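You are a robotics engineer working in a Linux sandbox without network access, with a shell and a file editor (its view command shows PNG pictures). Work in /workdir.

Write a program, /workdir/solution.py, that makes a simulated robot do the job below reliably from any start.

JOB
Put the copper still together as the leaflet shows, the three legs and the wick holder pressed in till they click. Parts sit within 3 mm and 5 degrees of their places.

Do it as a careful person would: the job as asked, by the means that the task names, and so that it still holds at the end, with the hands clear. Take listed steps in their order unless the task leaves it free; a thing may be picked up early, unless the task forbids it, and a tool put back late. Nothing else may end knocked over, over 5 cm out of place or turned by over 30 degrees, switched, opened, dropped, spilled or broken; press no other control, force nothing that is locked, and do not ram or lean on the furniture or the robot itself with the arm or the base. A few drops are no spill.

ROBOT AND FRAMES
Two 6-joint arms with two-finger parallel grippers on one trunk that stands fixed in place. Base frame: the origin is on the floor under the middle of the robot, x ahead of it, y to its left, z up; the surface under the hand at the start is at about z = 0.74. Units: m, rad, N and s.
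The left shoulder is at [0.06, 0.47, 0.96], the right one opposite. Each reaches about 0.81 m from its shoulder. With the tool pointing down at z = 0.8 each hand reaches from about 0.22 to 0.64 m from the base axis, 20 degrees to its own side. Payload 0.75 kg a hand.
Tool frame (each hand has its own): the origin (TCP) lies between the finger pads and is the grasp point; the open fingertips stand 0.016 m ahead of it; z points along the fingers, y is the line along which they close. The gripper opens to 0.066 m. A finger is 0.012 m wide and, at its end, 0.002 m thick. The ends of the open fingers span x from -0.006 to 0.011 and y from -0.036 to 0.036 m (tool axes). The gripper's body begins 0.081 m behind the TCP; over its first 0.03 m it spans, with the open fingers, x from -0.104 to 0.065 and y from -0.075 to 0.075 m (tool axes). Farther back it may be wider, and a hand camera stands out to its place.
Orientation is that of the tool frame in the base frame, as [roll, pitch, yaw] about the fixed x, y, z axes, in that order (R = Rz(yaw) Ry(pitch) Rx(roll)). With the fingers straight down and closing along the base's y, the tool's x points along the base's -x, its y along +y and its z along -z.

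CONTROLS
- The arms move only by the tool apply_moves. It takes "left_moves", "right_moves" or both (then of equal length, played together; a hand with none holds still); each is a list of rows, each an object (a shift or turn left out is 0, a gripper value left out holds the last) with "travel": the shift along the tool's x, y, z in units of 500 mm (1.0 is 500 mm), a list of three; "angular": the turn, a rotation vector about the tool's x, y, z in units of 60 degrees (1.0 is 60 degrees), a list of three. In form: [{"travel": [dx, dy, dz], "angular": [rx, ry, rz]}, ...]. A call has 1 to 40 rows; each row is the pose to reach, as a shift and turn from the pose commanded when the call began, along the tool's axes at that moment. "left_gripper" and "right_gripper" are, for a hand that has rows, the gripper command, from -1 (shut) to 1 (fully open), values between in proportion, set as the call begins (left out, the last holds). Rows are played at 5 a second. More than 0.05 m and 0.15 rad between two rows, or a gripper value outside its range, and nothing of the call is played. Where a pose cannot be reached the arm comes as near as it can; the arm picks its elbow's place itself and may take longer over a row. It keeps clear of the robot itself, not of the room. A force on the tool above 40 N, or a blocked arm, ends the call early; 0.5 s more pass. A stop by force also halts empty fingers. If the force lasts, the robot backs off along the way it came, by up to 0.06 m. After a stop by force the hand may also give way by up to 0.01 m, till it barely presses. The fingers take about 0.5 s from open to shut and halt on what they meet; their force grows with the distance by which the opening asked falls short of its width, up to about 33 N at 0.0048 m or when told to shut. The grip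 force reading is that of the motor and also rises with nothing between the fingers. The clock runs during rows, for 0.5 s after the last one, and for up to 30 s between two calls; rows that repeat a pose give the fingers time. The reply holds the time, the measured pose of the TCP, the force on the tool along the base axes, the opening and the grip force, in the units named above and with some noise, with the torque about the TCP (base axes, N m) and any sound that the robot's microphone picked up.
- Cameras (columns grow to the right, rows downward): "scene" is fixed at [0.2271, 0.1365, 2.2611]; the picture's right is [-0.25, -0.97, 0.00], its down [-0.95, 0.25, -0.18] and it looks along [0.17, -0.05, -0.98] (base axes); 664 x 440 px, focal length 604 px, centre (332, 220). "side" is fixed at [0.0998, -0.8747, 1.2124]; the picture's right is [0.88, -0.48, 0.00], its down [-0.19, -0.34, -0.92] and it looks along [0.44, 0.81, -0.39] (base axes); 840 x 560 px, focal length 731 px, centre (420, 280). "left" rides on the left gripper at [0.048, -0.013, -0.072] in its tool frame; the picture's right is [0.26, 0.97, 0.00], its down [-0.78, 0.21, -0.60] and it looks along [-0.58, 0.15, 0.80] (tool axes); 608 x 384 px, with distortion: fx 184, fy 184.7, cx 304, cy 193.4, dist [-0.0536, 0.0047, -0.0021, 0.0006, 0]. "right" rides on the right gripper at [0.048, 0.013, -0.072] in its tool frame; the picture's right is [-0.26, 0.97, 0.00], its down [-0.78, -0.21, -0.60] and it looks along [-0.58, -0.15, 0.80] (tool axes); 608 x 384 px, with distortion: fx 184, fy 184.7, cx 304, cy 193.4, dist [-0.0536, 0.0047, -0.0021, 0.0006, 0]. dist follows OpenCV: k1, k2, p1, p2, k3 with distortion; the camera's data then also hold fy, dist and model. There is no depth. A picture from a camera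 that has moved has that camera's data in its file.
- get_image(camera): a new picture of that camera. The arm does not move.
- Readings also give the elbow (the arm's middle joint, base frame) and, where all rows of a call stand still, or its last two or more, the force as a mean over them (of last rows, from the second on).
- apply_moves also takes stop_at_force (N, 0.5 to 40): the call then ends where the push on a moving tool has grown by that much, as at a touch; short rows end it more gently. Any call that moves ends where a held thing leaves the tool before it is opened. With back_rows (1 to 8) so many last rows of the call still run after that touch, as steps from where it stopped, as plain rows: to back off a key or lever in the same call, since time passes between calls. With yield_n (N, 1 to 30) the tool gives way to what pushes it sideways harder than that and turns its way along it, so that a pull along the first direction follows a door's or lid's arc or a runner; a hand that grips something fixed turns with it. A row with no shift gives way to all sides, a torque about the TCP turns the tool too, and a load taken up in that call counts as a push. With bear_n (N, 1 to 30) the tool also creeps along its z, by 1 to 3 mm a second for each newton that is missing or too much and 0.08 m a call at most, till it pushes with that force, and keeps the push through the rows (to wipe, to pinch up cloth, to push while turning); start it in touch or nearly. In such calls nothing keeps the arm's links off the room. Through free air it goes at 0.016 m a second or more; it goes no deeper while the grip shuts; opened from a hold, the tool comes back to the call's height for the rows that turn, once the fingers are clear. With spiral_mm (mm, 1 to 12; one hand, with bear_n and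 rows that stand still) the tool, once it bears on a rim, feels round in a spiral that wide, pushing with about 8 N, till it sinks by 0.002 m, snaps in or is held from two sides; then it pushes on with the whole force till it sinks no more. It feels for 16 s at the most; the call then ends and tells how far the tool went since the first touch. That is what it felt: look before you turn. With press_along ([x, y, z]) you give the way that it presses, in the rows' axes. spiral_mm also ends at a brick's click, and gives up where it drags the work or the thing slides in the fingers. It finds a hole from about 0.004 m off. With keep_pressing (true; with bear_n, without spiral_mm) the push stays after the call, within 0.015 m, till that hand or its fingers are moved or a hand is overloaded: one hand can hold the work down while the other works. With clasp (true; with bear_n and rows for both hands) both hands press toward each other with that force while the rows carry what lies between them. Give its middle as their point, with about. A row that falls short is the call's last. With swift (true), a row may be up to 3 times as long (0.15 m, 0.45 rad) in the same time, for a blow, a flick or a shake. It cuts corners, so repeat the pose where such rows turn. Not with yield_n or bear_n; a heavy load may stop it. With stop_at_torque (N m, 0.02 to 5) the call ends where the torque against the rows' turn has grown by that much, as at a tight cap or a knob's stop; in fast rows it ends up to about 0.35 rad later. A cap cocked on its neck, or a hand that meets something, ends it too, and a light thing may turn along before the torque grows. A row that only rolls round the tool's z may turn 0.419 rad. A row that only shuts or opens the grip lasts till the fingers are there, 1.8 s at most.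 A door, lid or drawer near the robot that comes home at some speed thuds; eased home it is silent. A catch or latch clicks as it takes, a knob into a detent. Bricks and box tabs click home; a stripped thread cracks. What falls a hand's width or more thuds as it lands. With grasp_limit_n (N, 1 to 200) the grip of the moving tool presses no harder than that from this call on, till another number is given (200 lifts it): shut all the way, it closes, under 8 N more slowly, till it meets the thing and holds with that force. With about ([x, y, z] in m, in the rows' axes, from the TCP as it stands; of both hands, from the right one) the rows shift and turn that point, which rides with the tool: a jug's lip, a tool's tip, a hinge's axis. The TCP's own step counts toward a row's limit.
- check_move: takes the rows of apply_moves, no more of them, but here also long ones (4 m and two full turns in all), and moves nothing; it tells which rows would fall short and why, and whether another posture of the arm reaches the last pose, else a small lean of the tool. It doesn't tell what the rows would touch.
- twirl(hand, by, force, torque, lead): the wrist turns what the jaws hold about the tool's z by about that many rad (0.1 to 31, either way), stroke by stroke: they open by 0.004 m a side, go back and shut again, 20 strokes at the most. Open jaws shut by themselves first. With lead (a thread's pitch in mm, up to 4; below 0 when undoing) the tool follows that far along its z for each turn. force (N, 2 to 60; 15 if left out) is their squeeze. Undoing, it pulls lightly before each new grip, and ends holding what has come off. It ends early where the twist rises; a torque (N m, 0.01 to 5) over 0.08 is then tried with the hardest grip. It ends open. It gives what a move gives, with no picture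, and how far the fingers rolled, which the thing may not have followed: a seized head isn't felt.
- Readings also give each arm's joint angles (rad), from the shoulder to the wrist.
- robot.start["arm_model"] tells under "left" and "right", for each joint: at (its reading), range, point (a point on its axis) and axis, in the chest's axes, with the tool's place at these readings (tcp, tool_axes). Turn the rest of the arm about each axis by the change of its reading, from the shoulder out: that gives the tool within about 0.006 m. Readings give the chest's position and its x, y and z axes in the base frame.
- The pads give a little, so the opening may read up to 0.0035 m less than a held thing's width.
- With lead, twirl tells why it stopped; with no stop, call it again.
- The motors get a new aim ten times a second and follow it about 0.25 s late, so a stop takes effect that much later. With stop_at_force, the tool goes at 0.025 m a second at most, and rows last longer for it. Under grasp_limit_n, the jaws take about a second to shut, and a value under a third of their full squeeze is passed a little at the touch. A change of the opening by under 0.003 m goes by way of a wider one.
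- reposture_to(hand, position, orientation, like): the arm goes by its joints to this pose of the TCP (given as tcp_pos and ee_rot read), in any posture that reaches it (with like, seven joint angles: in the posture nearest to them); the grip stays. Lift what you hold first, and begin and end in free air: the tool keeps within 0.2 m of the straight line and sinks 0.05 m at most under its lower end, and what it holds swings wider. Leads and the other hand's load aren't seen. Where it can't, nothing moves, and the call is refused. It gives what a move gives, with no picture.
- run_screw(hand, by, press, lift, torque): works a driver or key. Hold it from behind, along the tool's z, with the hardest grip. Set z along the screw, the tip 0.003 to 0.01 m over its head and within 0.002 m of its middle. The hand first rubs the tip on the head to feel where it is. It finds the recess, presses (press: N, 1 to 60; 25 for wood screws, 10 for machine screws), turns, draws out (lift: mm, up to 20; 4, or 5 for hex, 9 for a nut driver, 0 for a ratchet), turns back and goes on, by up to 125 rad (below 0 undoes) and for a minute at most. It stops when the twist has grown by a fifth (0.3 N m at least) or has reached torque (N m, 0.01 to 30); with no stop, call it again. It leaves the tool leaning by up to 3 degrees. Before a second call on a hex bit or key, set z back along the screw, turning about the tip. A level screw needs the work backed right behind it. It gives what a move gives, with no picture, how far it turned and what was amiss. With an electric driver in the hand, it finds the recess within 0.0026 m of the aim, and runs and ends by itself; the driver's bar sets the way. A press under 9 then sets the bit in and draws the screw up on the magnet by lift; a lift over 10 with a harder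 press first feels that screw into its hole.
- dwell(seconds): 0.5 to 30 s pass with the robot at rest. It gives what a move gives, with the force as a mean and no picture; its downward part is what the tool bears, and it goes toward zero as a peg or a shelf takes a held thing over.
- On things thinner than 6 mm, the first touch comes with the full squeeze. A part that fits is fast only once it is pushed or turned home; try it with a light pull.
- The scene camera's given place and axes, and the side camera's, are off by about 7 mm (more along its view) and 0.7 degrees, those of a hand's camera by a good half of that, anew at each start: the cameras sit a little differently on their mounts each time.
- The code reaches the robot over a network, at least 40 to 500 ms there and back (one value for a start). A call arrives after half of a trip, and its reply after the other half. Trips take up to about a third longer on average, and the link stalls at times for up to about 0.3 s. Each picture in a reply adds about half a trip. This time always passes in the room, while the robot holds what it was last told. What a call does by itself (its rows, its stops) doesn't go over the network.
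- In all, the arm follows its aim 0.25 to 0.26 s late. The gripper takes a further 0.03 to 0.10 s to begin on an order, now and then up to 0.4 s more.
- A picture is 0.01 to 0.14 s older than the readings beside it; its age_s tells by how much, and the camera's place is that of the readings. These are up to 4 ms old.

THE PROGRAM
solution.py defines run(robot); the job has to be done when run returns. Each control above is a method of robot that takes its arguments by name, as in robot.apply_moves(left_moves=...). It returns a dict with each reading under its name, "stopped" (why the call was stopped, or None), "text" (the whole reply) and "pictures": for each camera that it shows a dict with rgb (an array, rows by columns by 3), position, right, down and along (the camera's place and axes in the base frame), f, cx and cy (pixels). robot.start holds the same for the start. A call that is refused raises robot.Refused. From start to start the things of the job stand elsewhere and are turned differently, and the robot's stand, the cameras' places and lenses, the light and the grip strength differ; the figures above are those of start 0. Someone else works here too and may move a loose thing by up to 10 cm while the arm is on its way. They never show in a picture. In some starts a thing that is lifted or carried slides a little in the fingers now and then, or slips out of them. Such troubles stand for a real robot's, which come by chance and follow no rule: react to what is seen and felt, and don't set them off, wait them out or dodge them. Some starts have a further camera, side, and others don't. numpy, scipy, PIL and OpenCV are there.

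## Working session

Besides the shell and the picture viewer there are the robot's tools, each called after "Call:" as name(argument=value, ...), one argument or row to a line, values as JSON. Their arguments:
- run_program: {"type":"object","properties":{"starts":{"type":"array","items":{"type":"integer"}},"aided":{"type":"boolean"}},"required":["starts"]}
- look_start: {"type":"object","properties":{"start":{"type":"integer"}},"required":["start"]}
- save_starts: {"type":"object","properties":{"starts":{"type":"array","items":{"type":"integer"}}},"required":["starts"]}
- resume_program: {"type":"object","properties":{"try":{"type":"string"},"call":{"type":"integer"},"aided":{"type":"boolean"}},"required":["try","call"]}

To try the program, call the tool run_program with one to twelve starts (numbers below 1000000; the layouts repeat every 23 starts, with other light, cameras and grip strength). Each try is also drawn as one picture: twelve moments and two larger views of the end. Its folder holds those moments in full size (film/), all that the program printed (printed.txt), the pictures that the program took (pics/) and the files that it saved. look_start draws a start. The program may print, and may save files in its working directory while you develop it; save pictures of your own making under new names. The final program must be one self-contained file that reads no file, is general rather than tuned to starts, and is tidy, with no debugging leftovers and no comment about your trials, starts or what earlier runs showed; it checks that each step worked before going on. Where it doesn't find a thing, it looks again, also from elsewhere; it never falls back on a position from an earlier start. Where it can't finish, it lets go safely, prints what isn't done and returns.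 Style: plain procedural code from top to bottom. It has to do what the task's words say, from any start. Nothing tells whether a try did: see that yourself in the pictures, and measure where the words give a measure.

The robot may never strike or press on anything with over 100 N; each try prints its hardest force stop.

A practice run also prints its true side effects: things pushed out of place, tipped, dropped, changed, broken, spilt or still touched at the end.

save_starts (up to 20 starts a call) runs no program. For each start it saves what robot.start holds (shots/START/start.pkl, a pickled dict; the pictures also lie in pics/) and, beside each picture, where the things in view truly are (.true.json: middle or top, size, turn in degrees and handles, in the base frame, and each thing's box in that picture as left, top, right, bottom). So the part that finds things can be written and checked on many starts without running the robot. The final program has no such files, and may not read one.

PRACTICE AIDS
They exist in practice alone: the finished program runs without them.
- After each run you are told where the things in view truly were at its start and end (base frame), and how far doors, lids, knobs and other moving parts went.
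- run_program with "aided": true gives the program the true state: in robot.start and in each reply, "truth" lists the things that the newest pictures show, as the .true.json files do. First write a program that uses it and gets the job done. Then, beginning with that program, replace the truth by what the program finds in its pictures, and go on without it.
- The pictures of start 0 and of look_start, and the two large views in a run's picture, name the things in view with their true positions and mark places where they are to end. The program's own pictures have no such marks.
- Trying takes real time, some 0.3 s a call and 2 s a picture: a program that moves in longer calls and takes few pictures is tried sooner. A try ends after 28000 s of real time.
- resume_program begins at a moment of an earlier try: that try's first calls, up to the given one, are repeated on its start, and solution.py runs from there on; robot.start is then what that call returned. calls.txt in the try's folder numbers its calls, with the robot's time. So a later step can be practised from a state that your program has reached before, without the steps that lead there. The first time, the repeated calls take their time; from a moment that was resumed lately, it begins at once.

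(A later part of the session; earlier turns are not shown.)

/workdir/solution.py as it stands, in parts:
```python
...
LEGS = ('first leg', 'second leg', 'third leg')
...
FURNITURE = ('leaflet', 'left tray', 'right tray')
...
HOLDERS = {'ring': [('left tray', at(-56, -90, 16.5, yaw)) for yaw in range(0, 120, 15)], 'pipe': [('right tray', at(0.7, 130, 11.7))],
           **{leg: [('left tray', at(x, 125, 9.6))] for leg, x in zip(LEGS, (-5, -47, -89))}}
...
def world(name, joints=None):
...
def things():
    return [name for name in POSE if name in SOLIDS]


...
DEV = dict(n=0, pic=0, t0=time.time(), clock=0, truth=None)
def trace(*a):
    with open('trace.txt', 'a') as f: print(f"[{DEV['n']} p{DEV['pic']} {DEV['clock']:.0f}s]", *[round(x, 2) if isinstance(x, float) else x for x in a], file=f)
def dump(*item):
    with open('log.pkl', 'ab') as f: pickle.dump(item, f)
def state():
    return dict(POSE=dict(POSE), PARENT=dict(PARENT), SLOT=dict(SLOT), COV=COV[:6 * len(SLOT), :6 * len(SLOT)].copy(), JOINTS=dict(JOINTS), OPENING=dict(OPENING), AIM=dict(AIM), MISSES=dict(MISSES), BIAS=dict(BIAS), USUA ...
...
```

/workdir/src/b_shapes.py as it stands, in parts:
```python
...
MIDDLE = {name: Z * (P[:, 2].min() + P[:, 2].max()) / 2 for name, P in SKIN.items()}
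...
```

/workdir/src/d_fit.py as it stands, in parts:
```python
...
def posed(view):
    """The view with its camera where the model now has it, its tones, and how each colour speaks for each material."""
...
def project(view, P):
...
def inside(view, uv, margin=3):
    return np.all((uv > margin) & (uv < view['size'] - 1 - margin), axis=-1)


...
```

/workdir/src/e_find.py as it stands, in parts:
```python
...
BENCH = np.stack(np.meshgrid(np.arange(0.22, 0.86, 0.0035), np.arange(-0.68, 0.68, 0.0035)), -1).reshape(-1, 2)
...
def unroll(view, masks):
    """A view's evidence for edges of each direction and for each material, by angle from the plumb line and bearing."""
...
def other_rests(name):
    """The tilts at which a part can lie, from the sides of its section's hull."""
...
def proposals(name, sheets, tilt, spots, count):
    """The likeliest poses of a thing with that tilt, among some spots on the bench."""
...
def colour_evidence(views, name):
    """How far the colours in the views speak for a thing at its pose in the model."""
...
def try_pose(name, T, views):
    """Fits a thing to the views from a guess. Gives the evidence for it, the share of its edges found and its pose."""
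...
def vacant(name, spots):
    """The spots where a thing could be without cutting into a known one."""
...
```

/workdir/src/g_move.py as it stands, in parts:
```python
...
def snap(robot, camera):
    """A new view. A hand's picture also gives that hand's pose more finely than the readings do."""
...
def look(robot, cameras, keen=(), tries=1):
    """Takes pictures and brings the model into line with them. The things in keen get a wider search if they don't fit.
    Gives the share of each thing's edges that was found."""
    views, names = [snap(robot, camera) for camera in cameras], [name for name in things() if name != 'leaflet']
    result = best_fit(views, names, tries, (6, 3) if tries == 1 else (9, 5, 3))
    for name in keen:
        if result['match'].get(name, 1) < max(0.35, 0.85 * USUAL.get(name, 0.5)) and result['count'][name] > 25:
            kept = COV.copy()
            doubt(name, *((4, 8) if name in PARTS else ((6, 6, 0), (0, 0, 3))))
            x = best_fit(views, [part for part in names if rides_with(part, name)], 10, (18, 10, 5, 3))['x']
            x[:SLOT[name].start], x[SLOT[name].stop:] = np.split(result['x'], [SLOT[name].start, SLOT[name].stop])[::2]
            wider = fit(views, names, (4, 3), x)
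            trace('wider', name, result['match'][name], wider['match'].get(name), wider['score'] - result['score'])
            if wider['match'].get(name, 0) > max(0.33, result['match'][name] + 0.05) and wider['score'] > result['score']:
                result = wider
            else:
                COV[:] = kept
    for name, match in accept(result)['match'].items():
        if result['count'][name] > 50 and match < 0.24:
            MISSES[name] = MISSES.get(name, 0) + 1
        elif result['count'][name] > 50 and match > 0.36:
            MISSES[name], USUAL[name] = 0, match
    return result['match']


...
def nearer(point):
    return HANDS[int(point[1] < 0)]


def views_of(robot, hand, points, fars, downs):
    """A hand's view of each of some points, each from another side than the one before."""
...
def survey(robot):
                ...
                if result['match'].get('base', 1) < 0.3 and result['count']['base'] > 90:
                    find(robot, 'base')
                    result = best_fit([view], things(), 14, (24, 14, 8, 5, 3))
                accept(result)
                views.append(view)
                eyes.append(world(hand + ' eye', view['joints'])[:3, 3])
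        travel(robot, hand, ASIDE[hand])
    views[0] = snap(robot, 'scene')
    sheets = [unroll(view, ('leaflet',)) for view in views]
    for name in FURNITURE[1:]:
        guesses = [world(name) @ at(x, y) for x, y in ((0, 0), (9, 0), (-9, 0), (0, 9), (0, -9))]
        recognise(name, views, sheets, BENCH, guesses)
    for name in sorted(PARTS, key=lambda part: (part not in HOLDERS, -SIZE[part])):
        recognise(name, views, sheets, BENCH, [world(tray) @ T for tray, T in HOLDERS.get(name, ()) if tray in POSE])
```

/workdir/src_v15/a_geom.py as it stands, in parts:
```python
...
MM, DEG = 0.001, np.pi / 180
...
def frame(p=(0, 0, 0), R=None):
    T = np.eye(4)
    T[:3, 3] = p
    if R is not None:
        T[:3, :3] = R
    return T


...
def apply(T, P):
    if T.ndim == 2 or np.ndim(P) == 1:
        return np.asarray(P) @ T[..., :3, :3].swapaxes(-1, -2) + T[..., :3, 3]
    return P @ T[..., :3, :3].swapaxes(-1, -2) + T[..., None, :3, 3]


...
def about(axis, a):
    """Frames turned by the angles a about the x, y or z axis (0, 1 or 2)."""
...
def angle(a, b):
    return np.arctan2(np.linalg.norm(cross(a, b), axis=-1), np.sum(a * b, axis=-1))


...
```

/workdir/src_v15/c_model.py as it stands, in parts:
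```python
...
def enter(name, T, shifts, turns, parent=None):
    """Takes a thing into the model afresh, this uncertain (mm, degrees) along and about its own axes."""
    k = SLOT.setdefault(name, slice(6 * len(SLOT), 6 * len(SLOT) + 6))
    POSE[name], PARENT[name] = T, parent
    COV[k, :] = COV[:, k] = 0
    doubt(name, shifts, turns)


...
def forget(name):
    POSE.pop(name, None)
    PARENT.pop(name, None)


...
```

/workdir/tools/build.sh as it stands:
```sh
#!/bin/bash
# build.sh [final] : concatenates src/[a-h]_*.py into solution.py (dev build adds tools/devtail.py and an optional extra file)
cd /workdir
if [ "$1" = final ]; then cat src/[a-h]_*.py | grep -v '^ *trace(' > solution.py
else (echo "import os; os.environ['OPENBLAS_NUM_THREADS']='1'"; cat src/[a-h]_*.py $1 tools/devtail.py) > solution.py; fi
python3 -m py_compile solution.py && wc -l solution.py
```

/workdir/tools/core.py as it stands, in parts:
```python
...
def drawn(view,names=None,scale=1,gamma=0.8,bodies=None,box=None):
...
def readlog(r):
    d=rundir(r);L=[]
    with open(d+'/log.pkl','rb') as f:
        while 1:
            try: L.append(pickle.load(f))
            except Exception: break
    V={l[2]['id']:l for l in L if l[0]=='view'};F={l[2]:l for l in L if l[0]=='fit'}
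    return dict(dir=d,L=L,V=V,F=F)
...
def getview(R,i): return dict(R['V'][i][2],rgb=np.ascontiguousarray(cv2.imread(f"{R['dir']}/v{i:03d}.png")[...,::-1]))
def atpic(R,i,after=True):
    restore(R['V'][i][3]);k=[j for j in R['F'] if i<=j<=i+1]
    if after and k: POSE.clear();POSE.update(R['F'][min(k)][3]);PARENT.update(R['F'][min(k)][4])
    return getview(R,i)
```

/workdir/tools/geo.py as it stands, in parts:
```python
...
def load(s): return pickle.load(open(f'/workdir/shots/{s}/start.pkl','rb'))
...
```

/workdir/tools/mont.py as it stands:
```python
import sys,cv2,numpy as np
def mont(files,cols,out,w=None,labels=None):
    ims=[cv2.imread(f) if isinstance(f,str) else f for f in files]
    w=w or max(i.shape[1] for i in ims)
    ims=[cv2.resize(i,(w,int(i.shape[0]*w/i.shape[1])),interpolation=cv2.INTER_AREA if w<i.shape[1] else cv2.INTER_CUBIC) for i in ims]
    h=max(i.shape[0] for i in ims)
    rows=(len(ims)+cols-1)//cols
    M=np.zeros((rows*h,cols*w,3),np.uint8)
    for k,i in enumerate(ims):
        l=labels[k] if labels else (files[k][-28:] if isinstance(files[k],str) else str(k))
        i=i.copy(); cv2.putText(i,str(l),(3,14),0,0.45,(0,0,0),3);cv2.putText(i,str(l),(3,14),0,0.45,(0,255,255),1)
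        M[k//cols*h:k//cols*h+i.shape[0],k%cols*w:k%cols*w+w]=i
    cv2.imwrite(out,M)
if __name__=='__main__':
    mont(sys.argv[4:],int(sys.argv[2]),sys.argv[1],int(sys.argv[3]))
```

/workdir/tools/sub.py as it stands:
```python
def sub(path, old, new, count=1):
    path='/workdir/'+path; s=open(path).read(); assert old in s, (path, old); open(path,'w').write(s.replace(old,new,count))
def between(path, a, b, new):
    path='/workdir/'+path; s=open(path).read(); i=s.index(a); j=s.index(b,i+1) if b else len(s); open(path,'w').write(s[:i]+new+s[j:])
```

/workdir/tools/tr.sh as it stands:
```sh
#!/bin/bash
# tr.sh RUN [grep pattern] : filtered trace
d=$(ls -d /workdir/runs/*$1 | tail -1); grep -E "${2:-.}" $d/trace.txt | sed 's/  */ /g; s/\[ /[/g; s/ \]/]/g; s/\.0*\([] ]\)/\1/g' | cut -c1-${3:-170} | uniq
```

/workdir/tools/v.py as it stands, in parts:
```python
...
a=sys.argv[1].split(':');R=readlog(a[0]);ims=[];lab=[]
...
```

```bash
cd /workdir; tools/tr.sh 016_start5 . 190 | awk '/STEP pipe/{f=1} f' | head -70; echo; tools/tr.sh 016_start19 . 190 | awk '/STEP therm/{f=1} f' | head -20
```

```text
[577 p253 1038s] STEP pipe
[577 p253 1038s] plan pipe right -4.4 False
[579 p254 1047s] pick pipe 0.68 [-40.1 0.6 32.8 -1.6 4.4 -0.9]
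[581 p255 1049s] pick pipe 0.69 [-16.4 0.7 14.3 0.5 2.5 -9.2]
[583 p256 1051s] pick pipe 0.7 [1.5 -1.4 -0.7 -1.4 -5.6 -8.8]
[585 p257 1053s] pick pipe 0.7 [0.2 -2.3 -0.4 2.8 1.3 7.5]
[587 p258 1055s] pick pipe 0.69 [0.2 -1 -0.2 1.8 1.1 2.6]
[589 p258 1058s] shut 11 26.9
[591 p259 1060s] lifted 11 0.64 [-0.6 0.1 0.2 16.3 1.4 12.7]
[596 p261 1077s] wider base 0.51 0.5 -1.18
[596 p261 1077s] wider coil 0.28 0.26 -0.96
[596 p261 1077s] wider pipe 0.54 0.54 -2.0
[596 p261 1077s] check 0.54 0.28 0.51 [-0.2 -2.6 24.7 -56 -6.7 12.6]
[599 p263 1090s] wider coil 0.31 0.31 1.74
[599 p263 1090s] check 0.53 0.31 0.53 [-0.3 -0.6 13.4 -10 1.7 2.4]
[600 p263 1093s] down [-0.4 0.1 9.4 0.6 2.3 0.6] [2.1 -22.4 13.2 4.3 -9.5 -6.3] [12.8, 12.6, 0.2]
[601 p263 1095s] down [-0.8 0.6 5.9 5.5 1.2 4.2] [0.3 20.6 16.9 2.9 -10.2 0.7] [1.6, 2.0, 3.3]
[602 p263 1096s] down [-0.3 0.2 -0.4 1.2 1.3 -4.3] [-0.9 -4.5 4.8 10.7 -0.2 -12.3] [5.0, 5.7, -0.2]
[604 p265 1096s] wider coil 0.29 0.33 2.44
[604 p265 1096s] check 0.55 0.29 0.53 [-0.4 -0.1 -0.4 -3.8 5.8 -0.7]
[609 p267 1105s] wider coil 0.31 0.37 1.26
[609 p267 1105s] check 0.56 0.37 0.51 [-0.1 -0.2 0.1 6.8 2.3 -7.6]
[609 p267 1105s] PLACED pipe 0.72 0.24 0.41 [8.2 -3.8 197.1] [25 66.7 68.4]
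[609 p267 1105s] STEP coil
[609 p267 1105s] plan coil right -6.67 False
[612 p268 1118s] wider coil 0.28 0.39 4.51
[612 p268 1118s] pick coil 0.39 [-50.6 -1 28.1 -80.2 -78.6 -108.1]
[614 p269 1122s] pick coil 0.36 [-21.5 -0.7 12.3 28.8 -55.9 41.4]
[616 p270 1124s] pick coil 0.4 [2.5 0.3 -0.5 4.2 7.2 -8.1]
[618 p271 1126s] pick coil 0.37 [-1.2 0.9 -0.2 -3.4 -4.4 2.4]
[620 p271 1129s] shut 18 26.7
[622 p272 1131s] wider coil 0.35 0.37 0.63
[622 p272 1131s] lifted 17.9 0.35 [0.6 -0.9 -0.1 -2.4 -12 -3.4]
[623 p272 1137s] REPLY ['heard: thud, thud']
[624 p272 1139s] REPLY ['heard: thud, thud']
[626 p274 1139s] check 0.39 0.59 0.54 [0.3 -0.6 93.1 9.6 -10.1 0]
[629 p276 1143s] check 0.39 0.58 0.55 [-0.5 -0 82 -0.6 -2.2 0]
[632 p278 1145s] check 0.44 0.56 0.55 [-0.1 0.6 70.3 3.1 -2.8 0]
[633 p278 1148s] down [0.9 0.8 65.3 4.4 -4.7 0] [-1.1 22.6 6.7 -1.2 -0.3 -0.3] [2.3, 1.5, 2.5]
[634 p278 1149s] down [1.5 1.2 62.1 6.7 -6.2 -0] [-0 22.8 10.7 -0.6 -1 -3.1] [3.1, 1.2, 4.6]
[635 p278 1150s] down [-0.1 0.7 56.6 3 -4.2 0] [0.3 24.5 2.5 -3.5 -1.2 4] [2.2, 1.4, 2.4]
[636 p278 1152s] down [0.5 1.2 47.6 3.2 -4.6 0] [-2.7 22.3 7.9 0.2 -2.1 -0.7] [1.8, 0.8, 1.6]
[637 p278 1153s] down [0.2 0.6 38.1 1.1 -5.1 -0] [-3.1 24.2 3.6 1.3 -0.1 0.2] [2.6, 1.5, 2.2]
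[638 p278 1155s] down [0.5 0.7 28.4 0.5 -5 0] [-3.4 22.8 5.9 3.2 -0.4 -1.8] [2.9, 1.6, 2.1]
[639 p278 1156s] down [0.5 0.8 19.3 1.5 -5.9 -0] [-3.4 23.8 4.9 1.2 0.2 0] [2.1, 1.7, 0.8]
[640 p278 1158s] down [0.5 0.7 10.8 1.2 -5.2 -0] [-3 24.2 6.9 3.7 -2.7 -2.7] [2.7, 1.9, 0.8]
[641 p278 1159s] down [0.4 0.4 5.6 0.8 -5.2 0] [-2.8 24.6 4.2 2.2 -0.5 -0.7] [2.0, 1.3, 2.3]
[642 p278 1160s] down [1.2 0.2 0.3 0.5 -5.1 0] [-2.2 22.9 7.1 4.9 -0.1 -4.4] [3.1, 1.2, 1.4]
[644 p280 1160s] check 0.44 0.59 0.51 [1 0.7 0.1 0.4 -5.3 0]
[649 p282 1167s] wider coil 0.37 0.37 -0.86
[649 p282 1167s] check 0.37 0.59 0.52 [1.3 0.5 -0.3 17.5 -24 -0]
[649 p282 1167s] PLACED coil 1.39 -0.31 1.7 [79.2 -2.2 118.6] [0.5 -1.3 14.1]
[649 p282 1167s] review pipe 6
[651 p283 1174s] wider pipe 0.18 0.25 2.38
[655 p284 1194s] recognise pipe 0 0
[670 p291 1247s] recognise pipe 0 0
[685 p298 1302s] recognise pipe 0 0
[685 p298 1302s] STEP pipe
[688 p299 1322s] recognise pipe 0 0
[703 p306 1374s] recognise pipe 0 0
[718 p313 1427s] recognise pipe 0 0
[718 p313 1427s] STEP pipe
[721 p314 1449s] recognise pipe 0 0
[736 p321 1498s] recognise pipe 0 0
[751 p328 1551s] recognise pipe 0 0

[633 p281 1058s] STEP thermometer
[642 p285 1088s] recognise thermometer 0 0
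[663 p295 1142s] recognise thermometer 0 0
[684 p305 1198s] recognise thermometer 0 0
[684 p305 1198s] STEP thermometer
[693 p309 1221s] recognise thermometer 0 0
[714 p319 1274s] recognise thermometer 0 0.44
[734 p329 1327s] recognise thermometer 0 0
[734 p329 1327s] STEP thermometer
[743 p333 1348s] recognise thermometer 0 0
[764 p343 1408s] recognise thermometer 0 0
[785 p353 1461s] recognise thermometer 0 0
```

```bash
cd /workdir; export OPENBLAS_NUM_THREADS=1; tools/tr.sh 016_start19 "recognise" 190 | head -20 | cut -d' ' -f5- | tr '\n' ';'; cat tools/v.py tools/v2.py; cat > /tmp/t.py <<'E'
import sys; sys.path[:0]=['/workdir/tools']
from core import *
R=readlog('016_start19')
tr={t['name']:t for t in R['V'][1][4]}
print(tr['thermometer'])
c=np.array(tr['thermometer']['centre'])
ims=[];lab=[]
for i in list(range(1,17))+list(range(282,296)):
    v=atpic(R,i);pv=posed(v);uv=project(pv,c)
    if inside(pv,uv) and (c-pv['T'][:3,3])@pv['T'][:3,2]>0:
        ims.append(drawn(v,names=['x'],scale=200,box=(c,0.09)));lab.append(f"{i} {v['eye'][:2]}")
mont(ims,8,'v/a.png',200,lab)
E
python3 /tmp/t.py
```

```text
left tray 108 0.52;right tray 108 0.56;pipe 164 0.53;ring 127 0.73;first leg 48 0.51;second leg 41 0.51;third leg 30 0.56;bracket 131 0.63;coil 29 0.19;cooling pot 169 0.56;pot 68 0.58;column 98 0.56;onion head 79 0.65;bottle 69 0.42;burner 20 0.4;grid 60 0.63;funnel 41 0.58;thermometer 0 0;wick holder 0 0;wick holder 18 0.45;# v.py RUN[:name[:size_mm]] pics...  (a-b ranges; negative = before fit)
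from core import *
a=sys.argv[1].split(':');R=readlog(a[0]);ims=[];lab=[]
ids=[j for x in sys.argv[2:] for j in (range(int(x.split('-')[0]),int(x.split('-')[1])+1) if '-' in x[1:] else [int(x)])]
for i in ids:
    v=atpic(R,abs(i),i>0);lab.append(f"{i} {v['eye'][0]}")
    ims.append(drawn(v) if len(a)<2 else drawn(v,scale=400,box=(centre(a[1]),float(a[2] if len(a)>2 else 130)*MM)))
mont(ims,(3 if len(ims)>4 else 2) if len(a)<2 else 4,'v/a.png',608 if len(a)<2 else 400,lab)
# v2.py RUN name size_mm px pics... : plain crops (no overlay) centred on a thing
from core import *
R=readlog(sys.argv[1]);ims=[];lab=[]
for i in map(int,sys.argv[5:]):
    v=atpic(R,abs(i));lab.append(f"{i} {v['eye'][0]}");n=sys.argv[2]
    ims.append(drawn(v,names=None if i>0 else ['nothing'],scale=int(sys.argv[4]),box=(centre(n),float(sys.argv[3])*MM)))
mont(ims,max(1,1300//int(sys.argv[4])),'v/a.png',int(sys.argv[4]),lab)
{'name': 'thermometer', 'centre': [0.573, 0.226, 0.752], 'size': [0.03, 0.03, 0.023], 'yaw': -176.0, 'tilt': 62, 'foot_top_z': [0.731, 0.773]}
```

View /workdir/v/a.png

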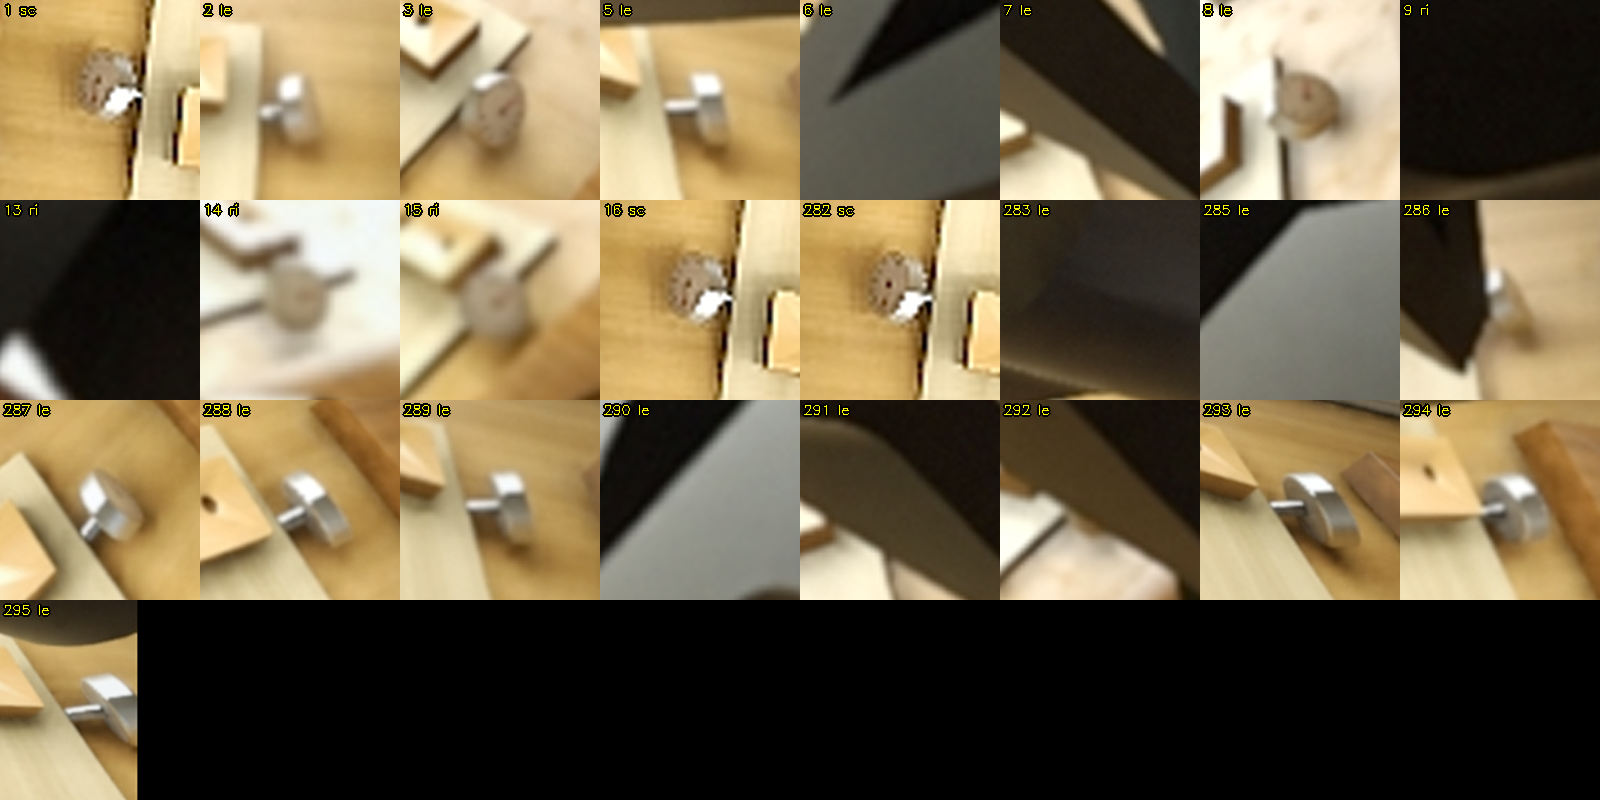

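```bash
cd /workdir; export OPENBLAS_NUM_THREADS=1; cat > /tmp/t.py <<'E'
import sys; sys.path[:0]=['/workdir/tools']
from core import *
R=readlog('016_start19')
c=np.array([0.573,0.226,0.752]);name='thermometer'
print(other_rests(name),other_rests('wick holder'),other_rests('funnel'),other_rests('grid'),other_rests('coil'),other_rests('bottle'))
for ids in ([293,294,295],range(2,17)):
  atpic(R,max(ids));forget(name);views=[getview(R,i) for i in ids]
  best=[]
  for yaw in range(0,360,20):
    T=frame(c)@about(2,yaw*DEG)@about(0,62*DEG)@frame(-MIDDLE[name])
    e,m,T2=try_pose(name,T,views);enter(name,T2,1,1);ce=colour_evidence(views,name);forget(name);best.append((e,m,ce,yaw,T2))
  best.sort(key=lambda b:-b[0]);print([(round(b[0]),round(b[1],2),round(b[2]),b[3],round(angle(b[4][:3,2],Z)/DEG)) for b in best[:4]],apply(best[0][4],MIDDLE[name]))
  sheets=[unroll(v,('leaflet',)) for v in views]
  spots=BENCH[np.linalg.norm(BENCH-c[:2],axis=1)<0.09]
  for tilt in (0,.28,other_rests(name)[0],62*DEG):
    print(round(tilt,2),[(round(s),(apply(T,MIDDLE[name])*1000).round().tolist()) for s,T in proposals(name,sheets,tilt,vacant(name,spots),3)])
  if len(views)==3:
    enter(name,best[0][4],1,1);mont([drawn(v,scale=400,box=(c,0.09)) for v in views],3,'v/a.png',400,['a']*3)
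E
python3 /tmp/t.py
```

```text
[np.float64(0.8383788393015515), np.float64(3.141592653589793), np.float64(1.5707963267948966)] [np.float64(2.26945615151636), np.float64(0.8926770190458508), np.float64(1.5707963267948966)] [np.float64(1.075321552724481), np.float64(1.5707963267948966)] [np.float64(2.2285627721927157)] [np.float64(1.5707963267948966), np.float64(1.9535398366404721)] [np.float64(1.5707963267948966), np.float64(1.9970164879687409)]
[(8, 0.43, 0, 0, 59), (5, 0.43, 0, 340, 59), (-5, 0.27, -4, 240, 61), (-6, 0.26, -4, 220, 59)] [0.57 0.23 0.75]
0 [(1, [549.0, 142.0, 774.0]), (0, [570.0, 139.0, 774.0]), (0, [591.0, 139.0, 774.0])]
0.28 [(1, [542.0, 142.0, 774.0]), (1, [567.0, 223.0, 752.0]), (0, [563.0, 139.0, 774.0])]
0.84 [(7, [570.0, 226.0, 750.0]), (2, [535.0, 146.0, 772.0]), (0, [588.0, 139.0, 772.0])]
1.08 [(11, [567.0, 230.0, 752.0]), (1, [542.0, 142.0, 774.0]), (0, [563.0, 139.0, 774.0])]Traceback (most recent call last):
  File "/tmp/t.py", line 11, in <module>
    e,m,T2=try_pose(name,T,views);enter(name,T2,1,1);ce=colour_evidence(views,name);forget(name);best.append((e,m,ce,yaw,T2))
           ~~~~~~~~^^^^^^^^^^^^^^
  File "/workdir/src/e_find.py", line 161, in try_pose
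    result = fit(views, [name], (7, 4, 3))
  File "/workdir/src/d_fit.py", line 139, in fit
    correct(x)
    ~~~~~~~^^^
  File "/workdir/src/c_model.py", line 104, in correct
    POSE[name] = T + x[SLOT[name]] if T.ndim == 1 else T @ screw(x[SLOT[name]])
                                                                   ~~~~^^^^^^
KeyError: 'pipe'
```

View /workdir/v/a.png

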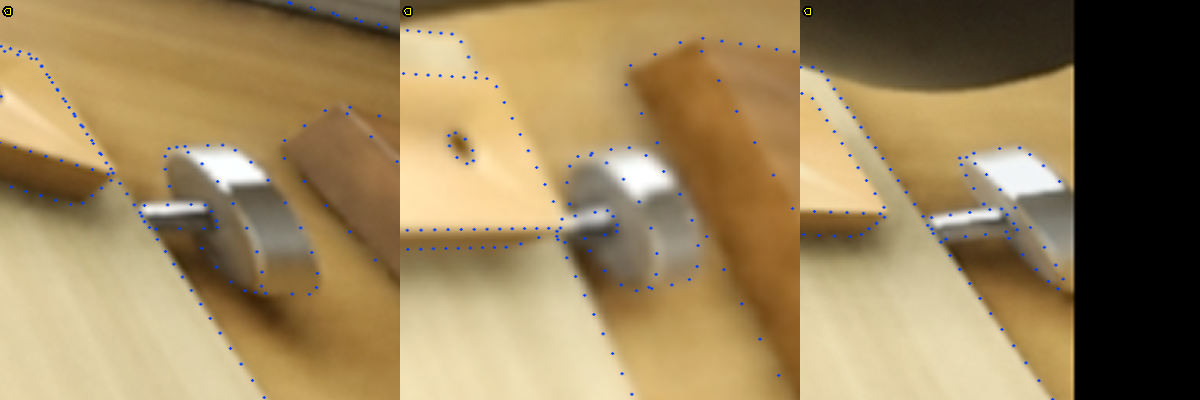

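```bash
cd /workdir; export OPENBLAS_NUM_THREADS=1; python3 - <<'E'
import json
for s in range(23):
    tr=json.load(open(f'/workdir/shots/{s}/pics/000_scene.true.json'));tr=tr['things'] if isinstance(tr,dict) else tr
    print(s,len(tr),[(t['name'].split()[-1][:6],t.get('tilt')) for t in tr if t.get('tilt',0)>5],[round(t['yaw']) for t in tr if t['name']=='still base'])
E
cat > tools/x_data.py <<'E'


FULL={'spirit burner':'burner','pot ring':'ring','copper pot':'pot','herb grid':'grid','herb column':'column','onion head':'onion head','catch bottle':'bottle','porcelain funnel':'funnel','cooler bracket':'bracket','cooling pot':'cooling pot','cooling coil':'coil','swan neck pipe':'pipe','thermometer':'thermometer','wick holder':'wick holder'}
_recognise = recognise
def recognise(name, *a, **k):
    return _recognise(name, *a, **k) if name == 'base' else None
def unroll_(*a): return None
def assemble(robot):
    dump('step', DEV['n'], 'surveyed', state(), DEV['pic'], DEV['clock'])
    tr = {FULL[t['name']]: t for t in DEV['truth'] if t['name'] in FULL}
    global heights
    plain = heights
    def heights(without=(), *a):
        for n, t in tr.items(): enter(n, frame(np.array(t['centre']) + Z * 0.01 - MIDDLE[n]), 1, 1)
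        for k, leg in enumerate(LEGS): enter(leg, world('left tray') @ HOLDERS[leg][0][1], 1, 1)
        m = plain(without and things(), *a)
        for n in (*tr, *LEGS): forget(n)
        return m
    for n in ('wick holder', 'thermometer', 'funnel', 'grid', 'coil', 'burner'):
        if n in tr:
            p = np.array(tr[n]['centre']); trace('CLOSE', n)
            list(views_of(robot, nearer(p), [p] * 3, (0.14, 0.17, 0.2), (15, 30, 42)))
E
python3 - <<'E'
import sys; sys.path[:0]=['/workdir/tools']
from sub import *
sub('src/g_move.py',"names = [snap(robot, camera) for camera in cameras], [name for name in things() if name != 'leaflet']","names = [snap(robot, camera) for camera in cameras], [name for name in things() if name != 'leaflet']")
E
tools/build.sh tools/x_data.py; python3 - <<'E'
s=open('/workdir/solution.py').read()
s=s.replace("    sheets = [unroll(view, ('leaflet',)) for view in views]\n    for name in FURNITURE[1:]","    return\n    for name in FURNITURE[1:]")
open('/workdir/solution.py','w').write(s)
E
grep -n "    return$" solution.py | head; df -h /workdir | tail -1; du -sh runs
```

```text
0 16 [('head', 11), ('bottle', 90)] [-87]
1 16 [('holder', 90)] [-45]
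2 16 [('bracke', 6)] [-77]
3 16 [('column', 19), ('bracke', 9)] [-89]
4 16 [('coil', 12)] [-91]
5 16 [('burner', 9), ('bottle', 90)] [-87]
6 16 [('coil', 16)] [-93]
7 16 [('bracke', 12), ('holder', 131)] [-88]
8 16 [('bracke', 13)] [22]
9 16 [('burner', 19), ('grid', 10)] [-93]
10 16 [] [6]
11 16 [('column', 14)] [-89]
12 16 [('bracke', 13), ('holder', 131)] [42]
13 16 [('head', 16), ('pot', 23)] [-90]
14 16 [('bottle', 90), ('bracke', 11)] [115]
15 16 [('burner', 11), ('grid', 12), ('coil', 17)] [-91]
16 16 [] [-92]
17 16 [('burner', 16), ('bracke', 11), ('coil', 14)] [-43]
18 16 [] [-89]
19 16 [('coil', 20), ('thermo', 62)] [-96]
20 16 [('thermo', 90)] [-102]
21 16 [] [-7]
22 16 [('burner', 12)] [-91]
1833 solution.py
821:        return
1186:            return
1530:    return
1692:        return
1714:            return
/dev/vda        252G  4.5G   77G   6% /
2.3G	runs
```

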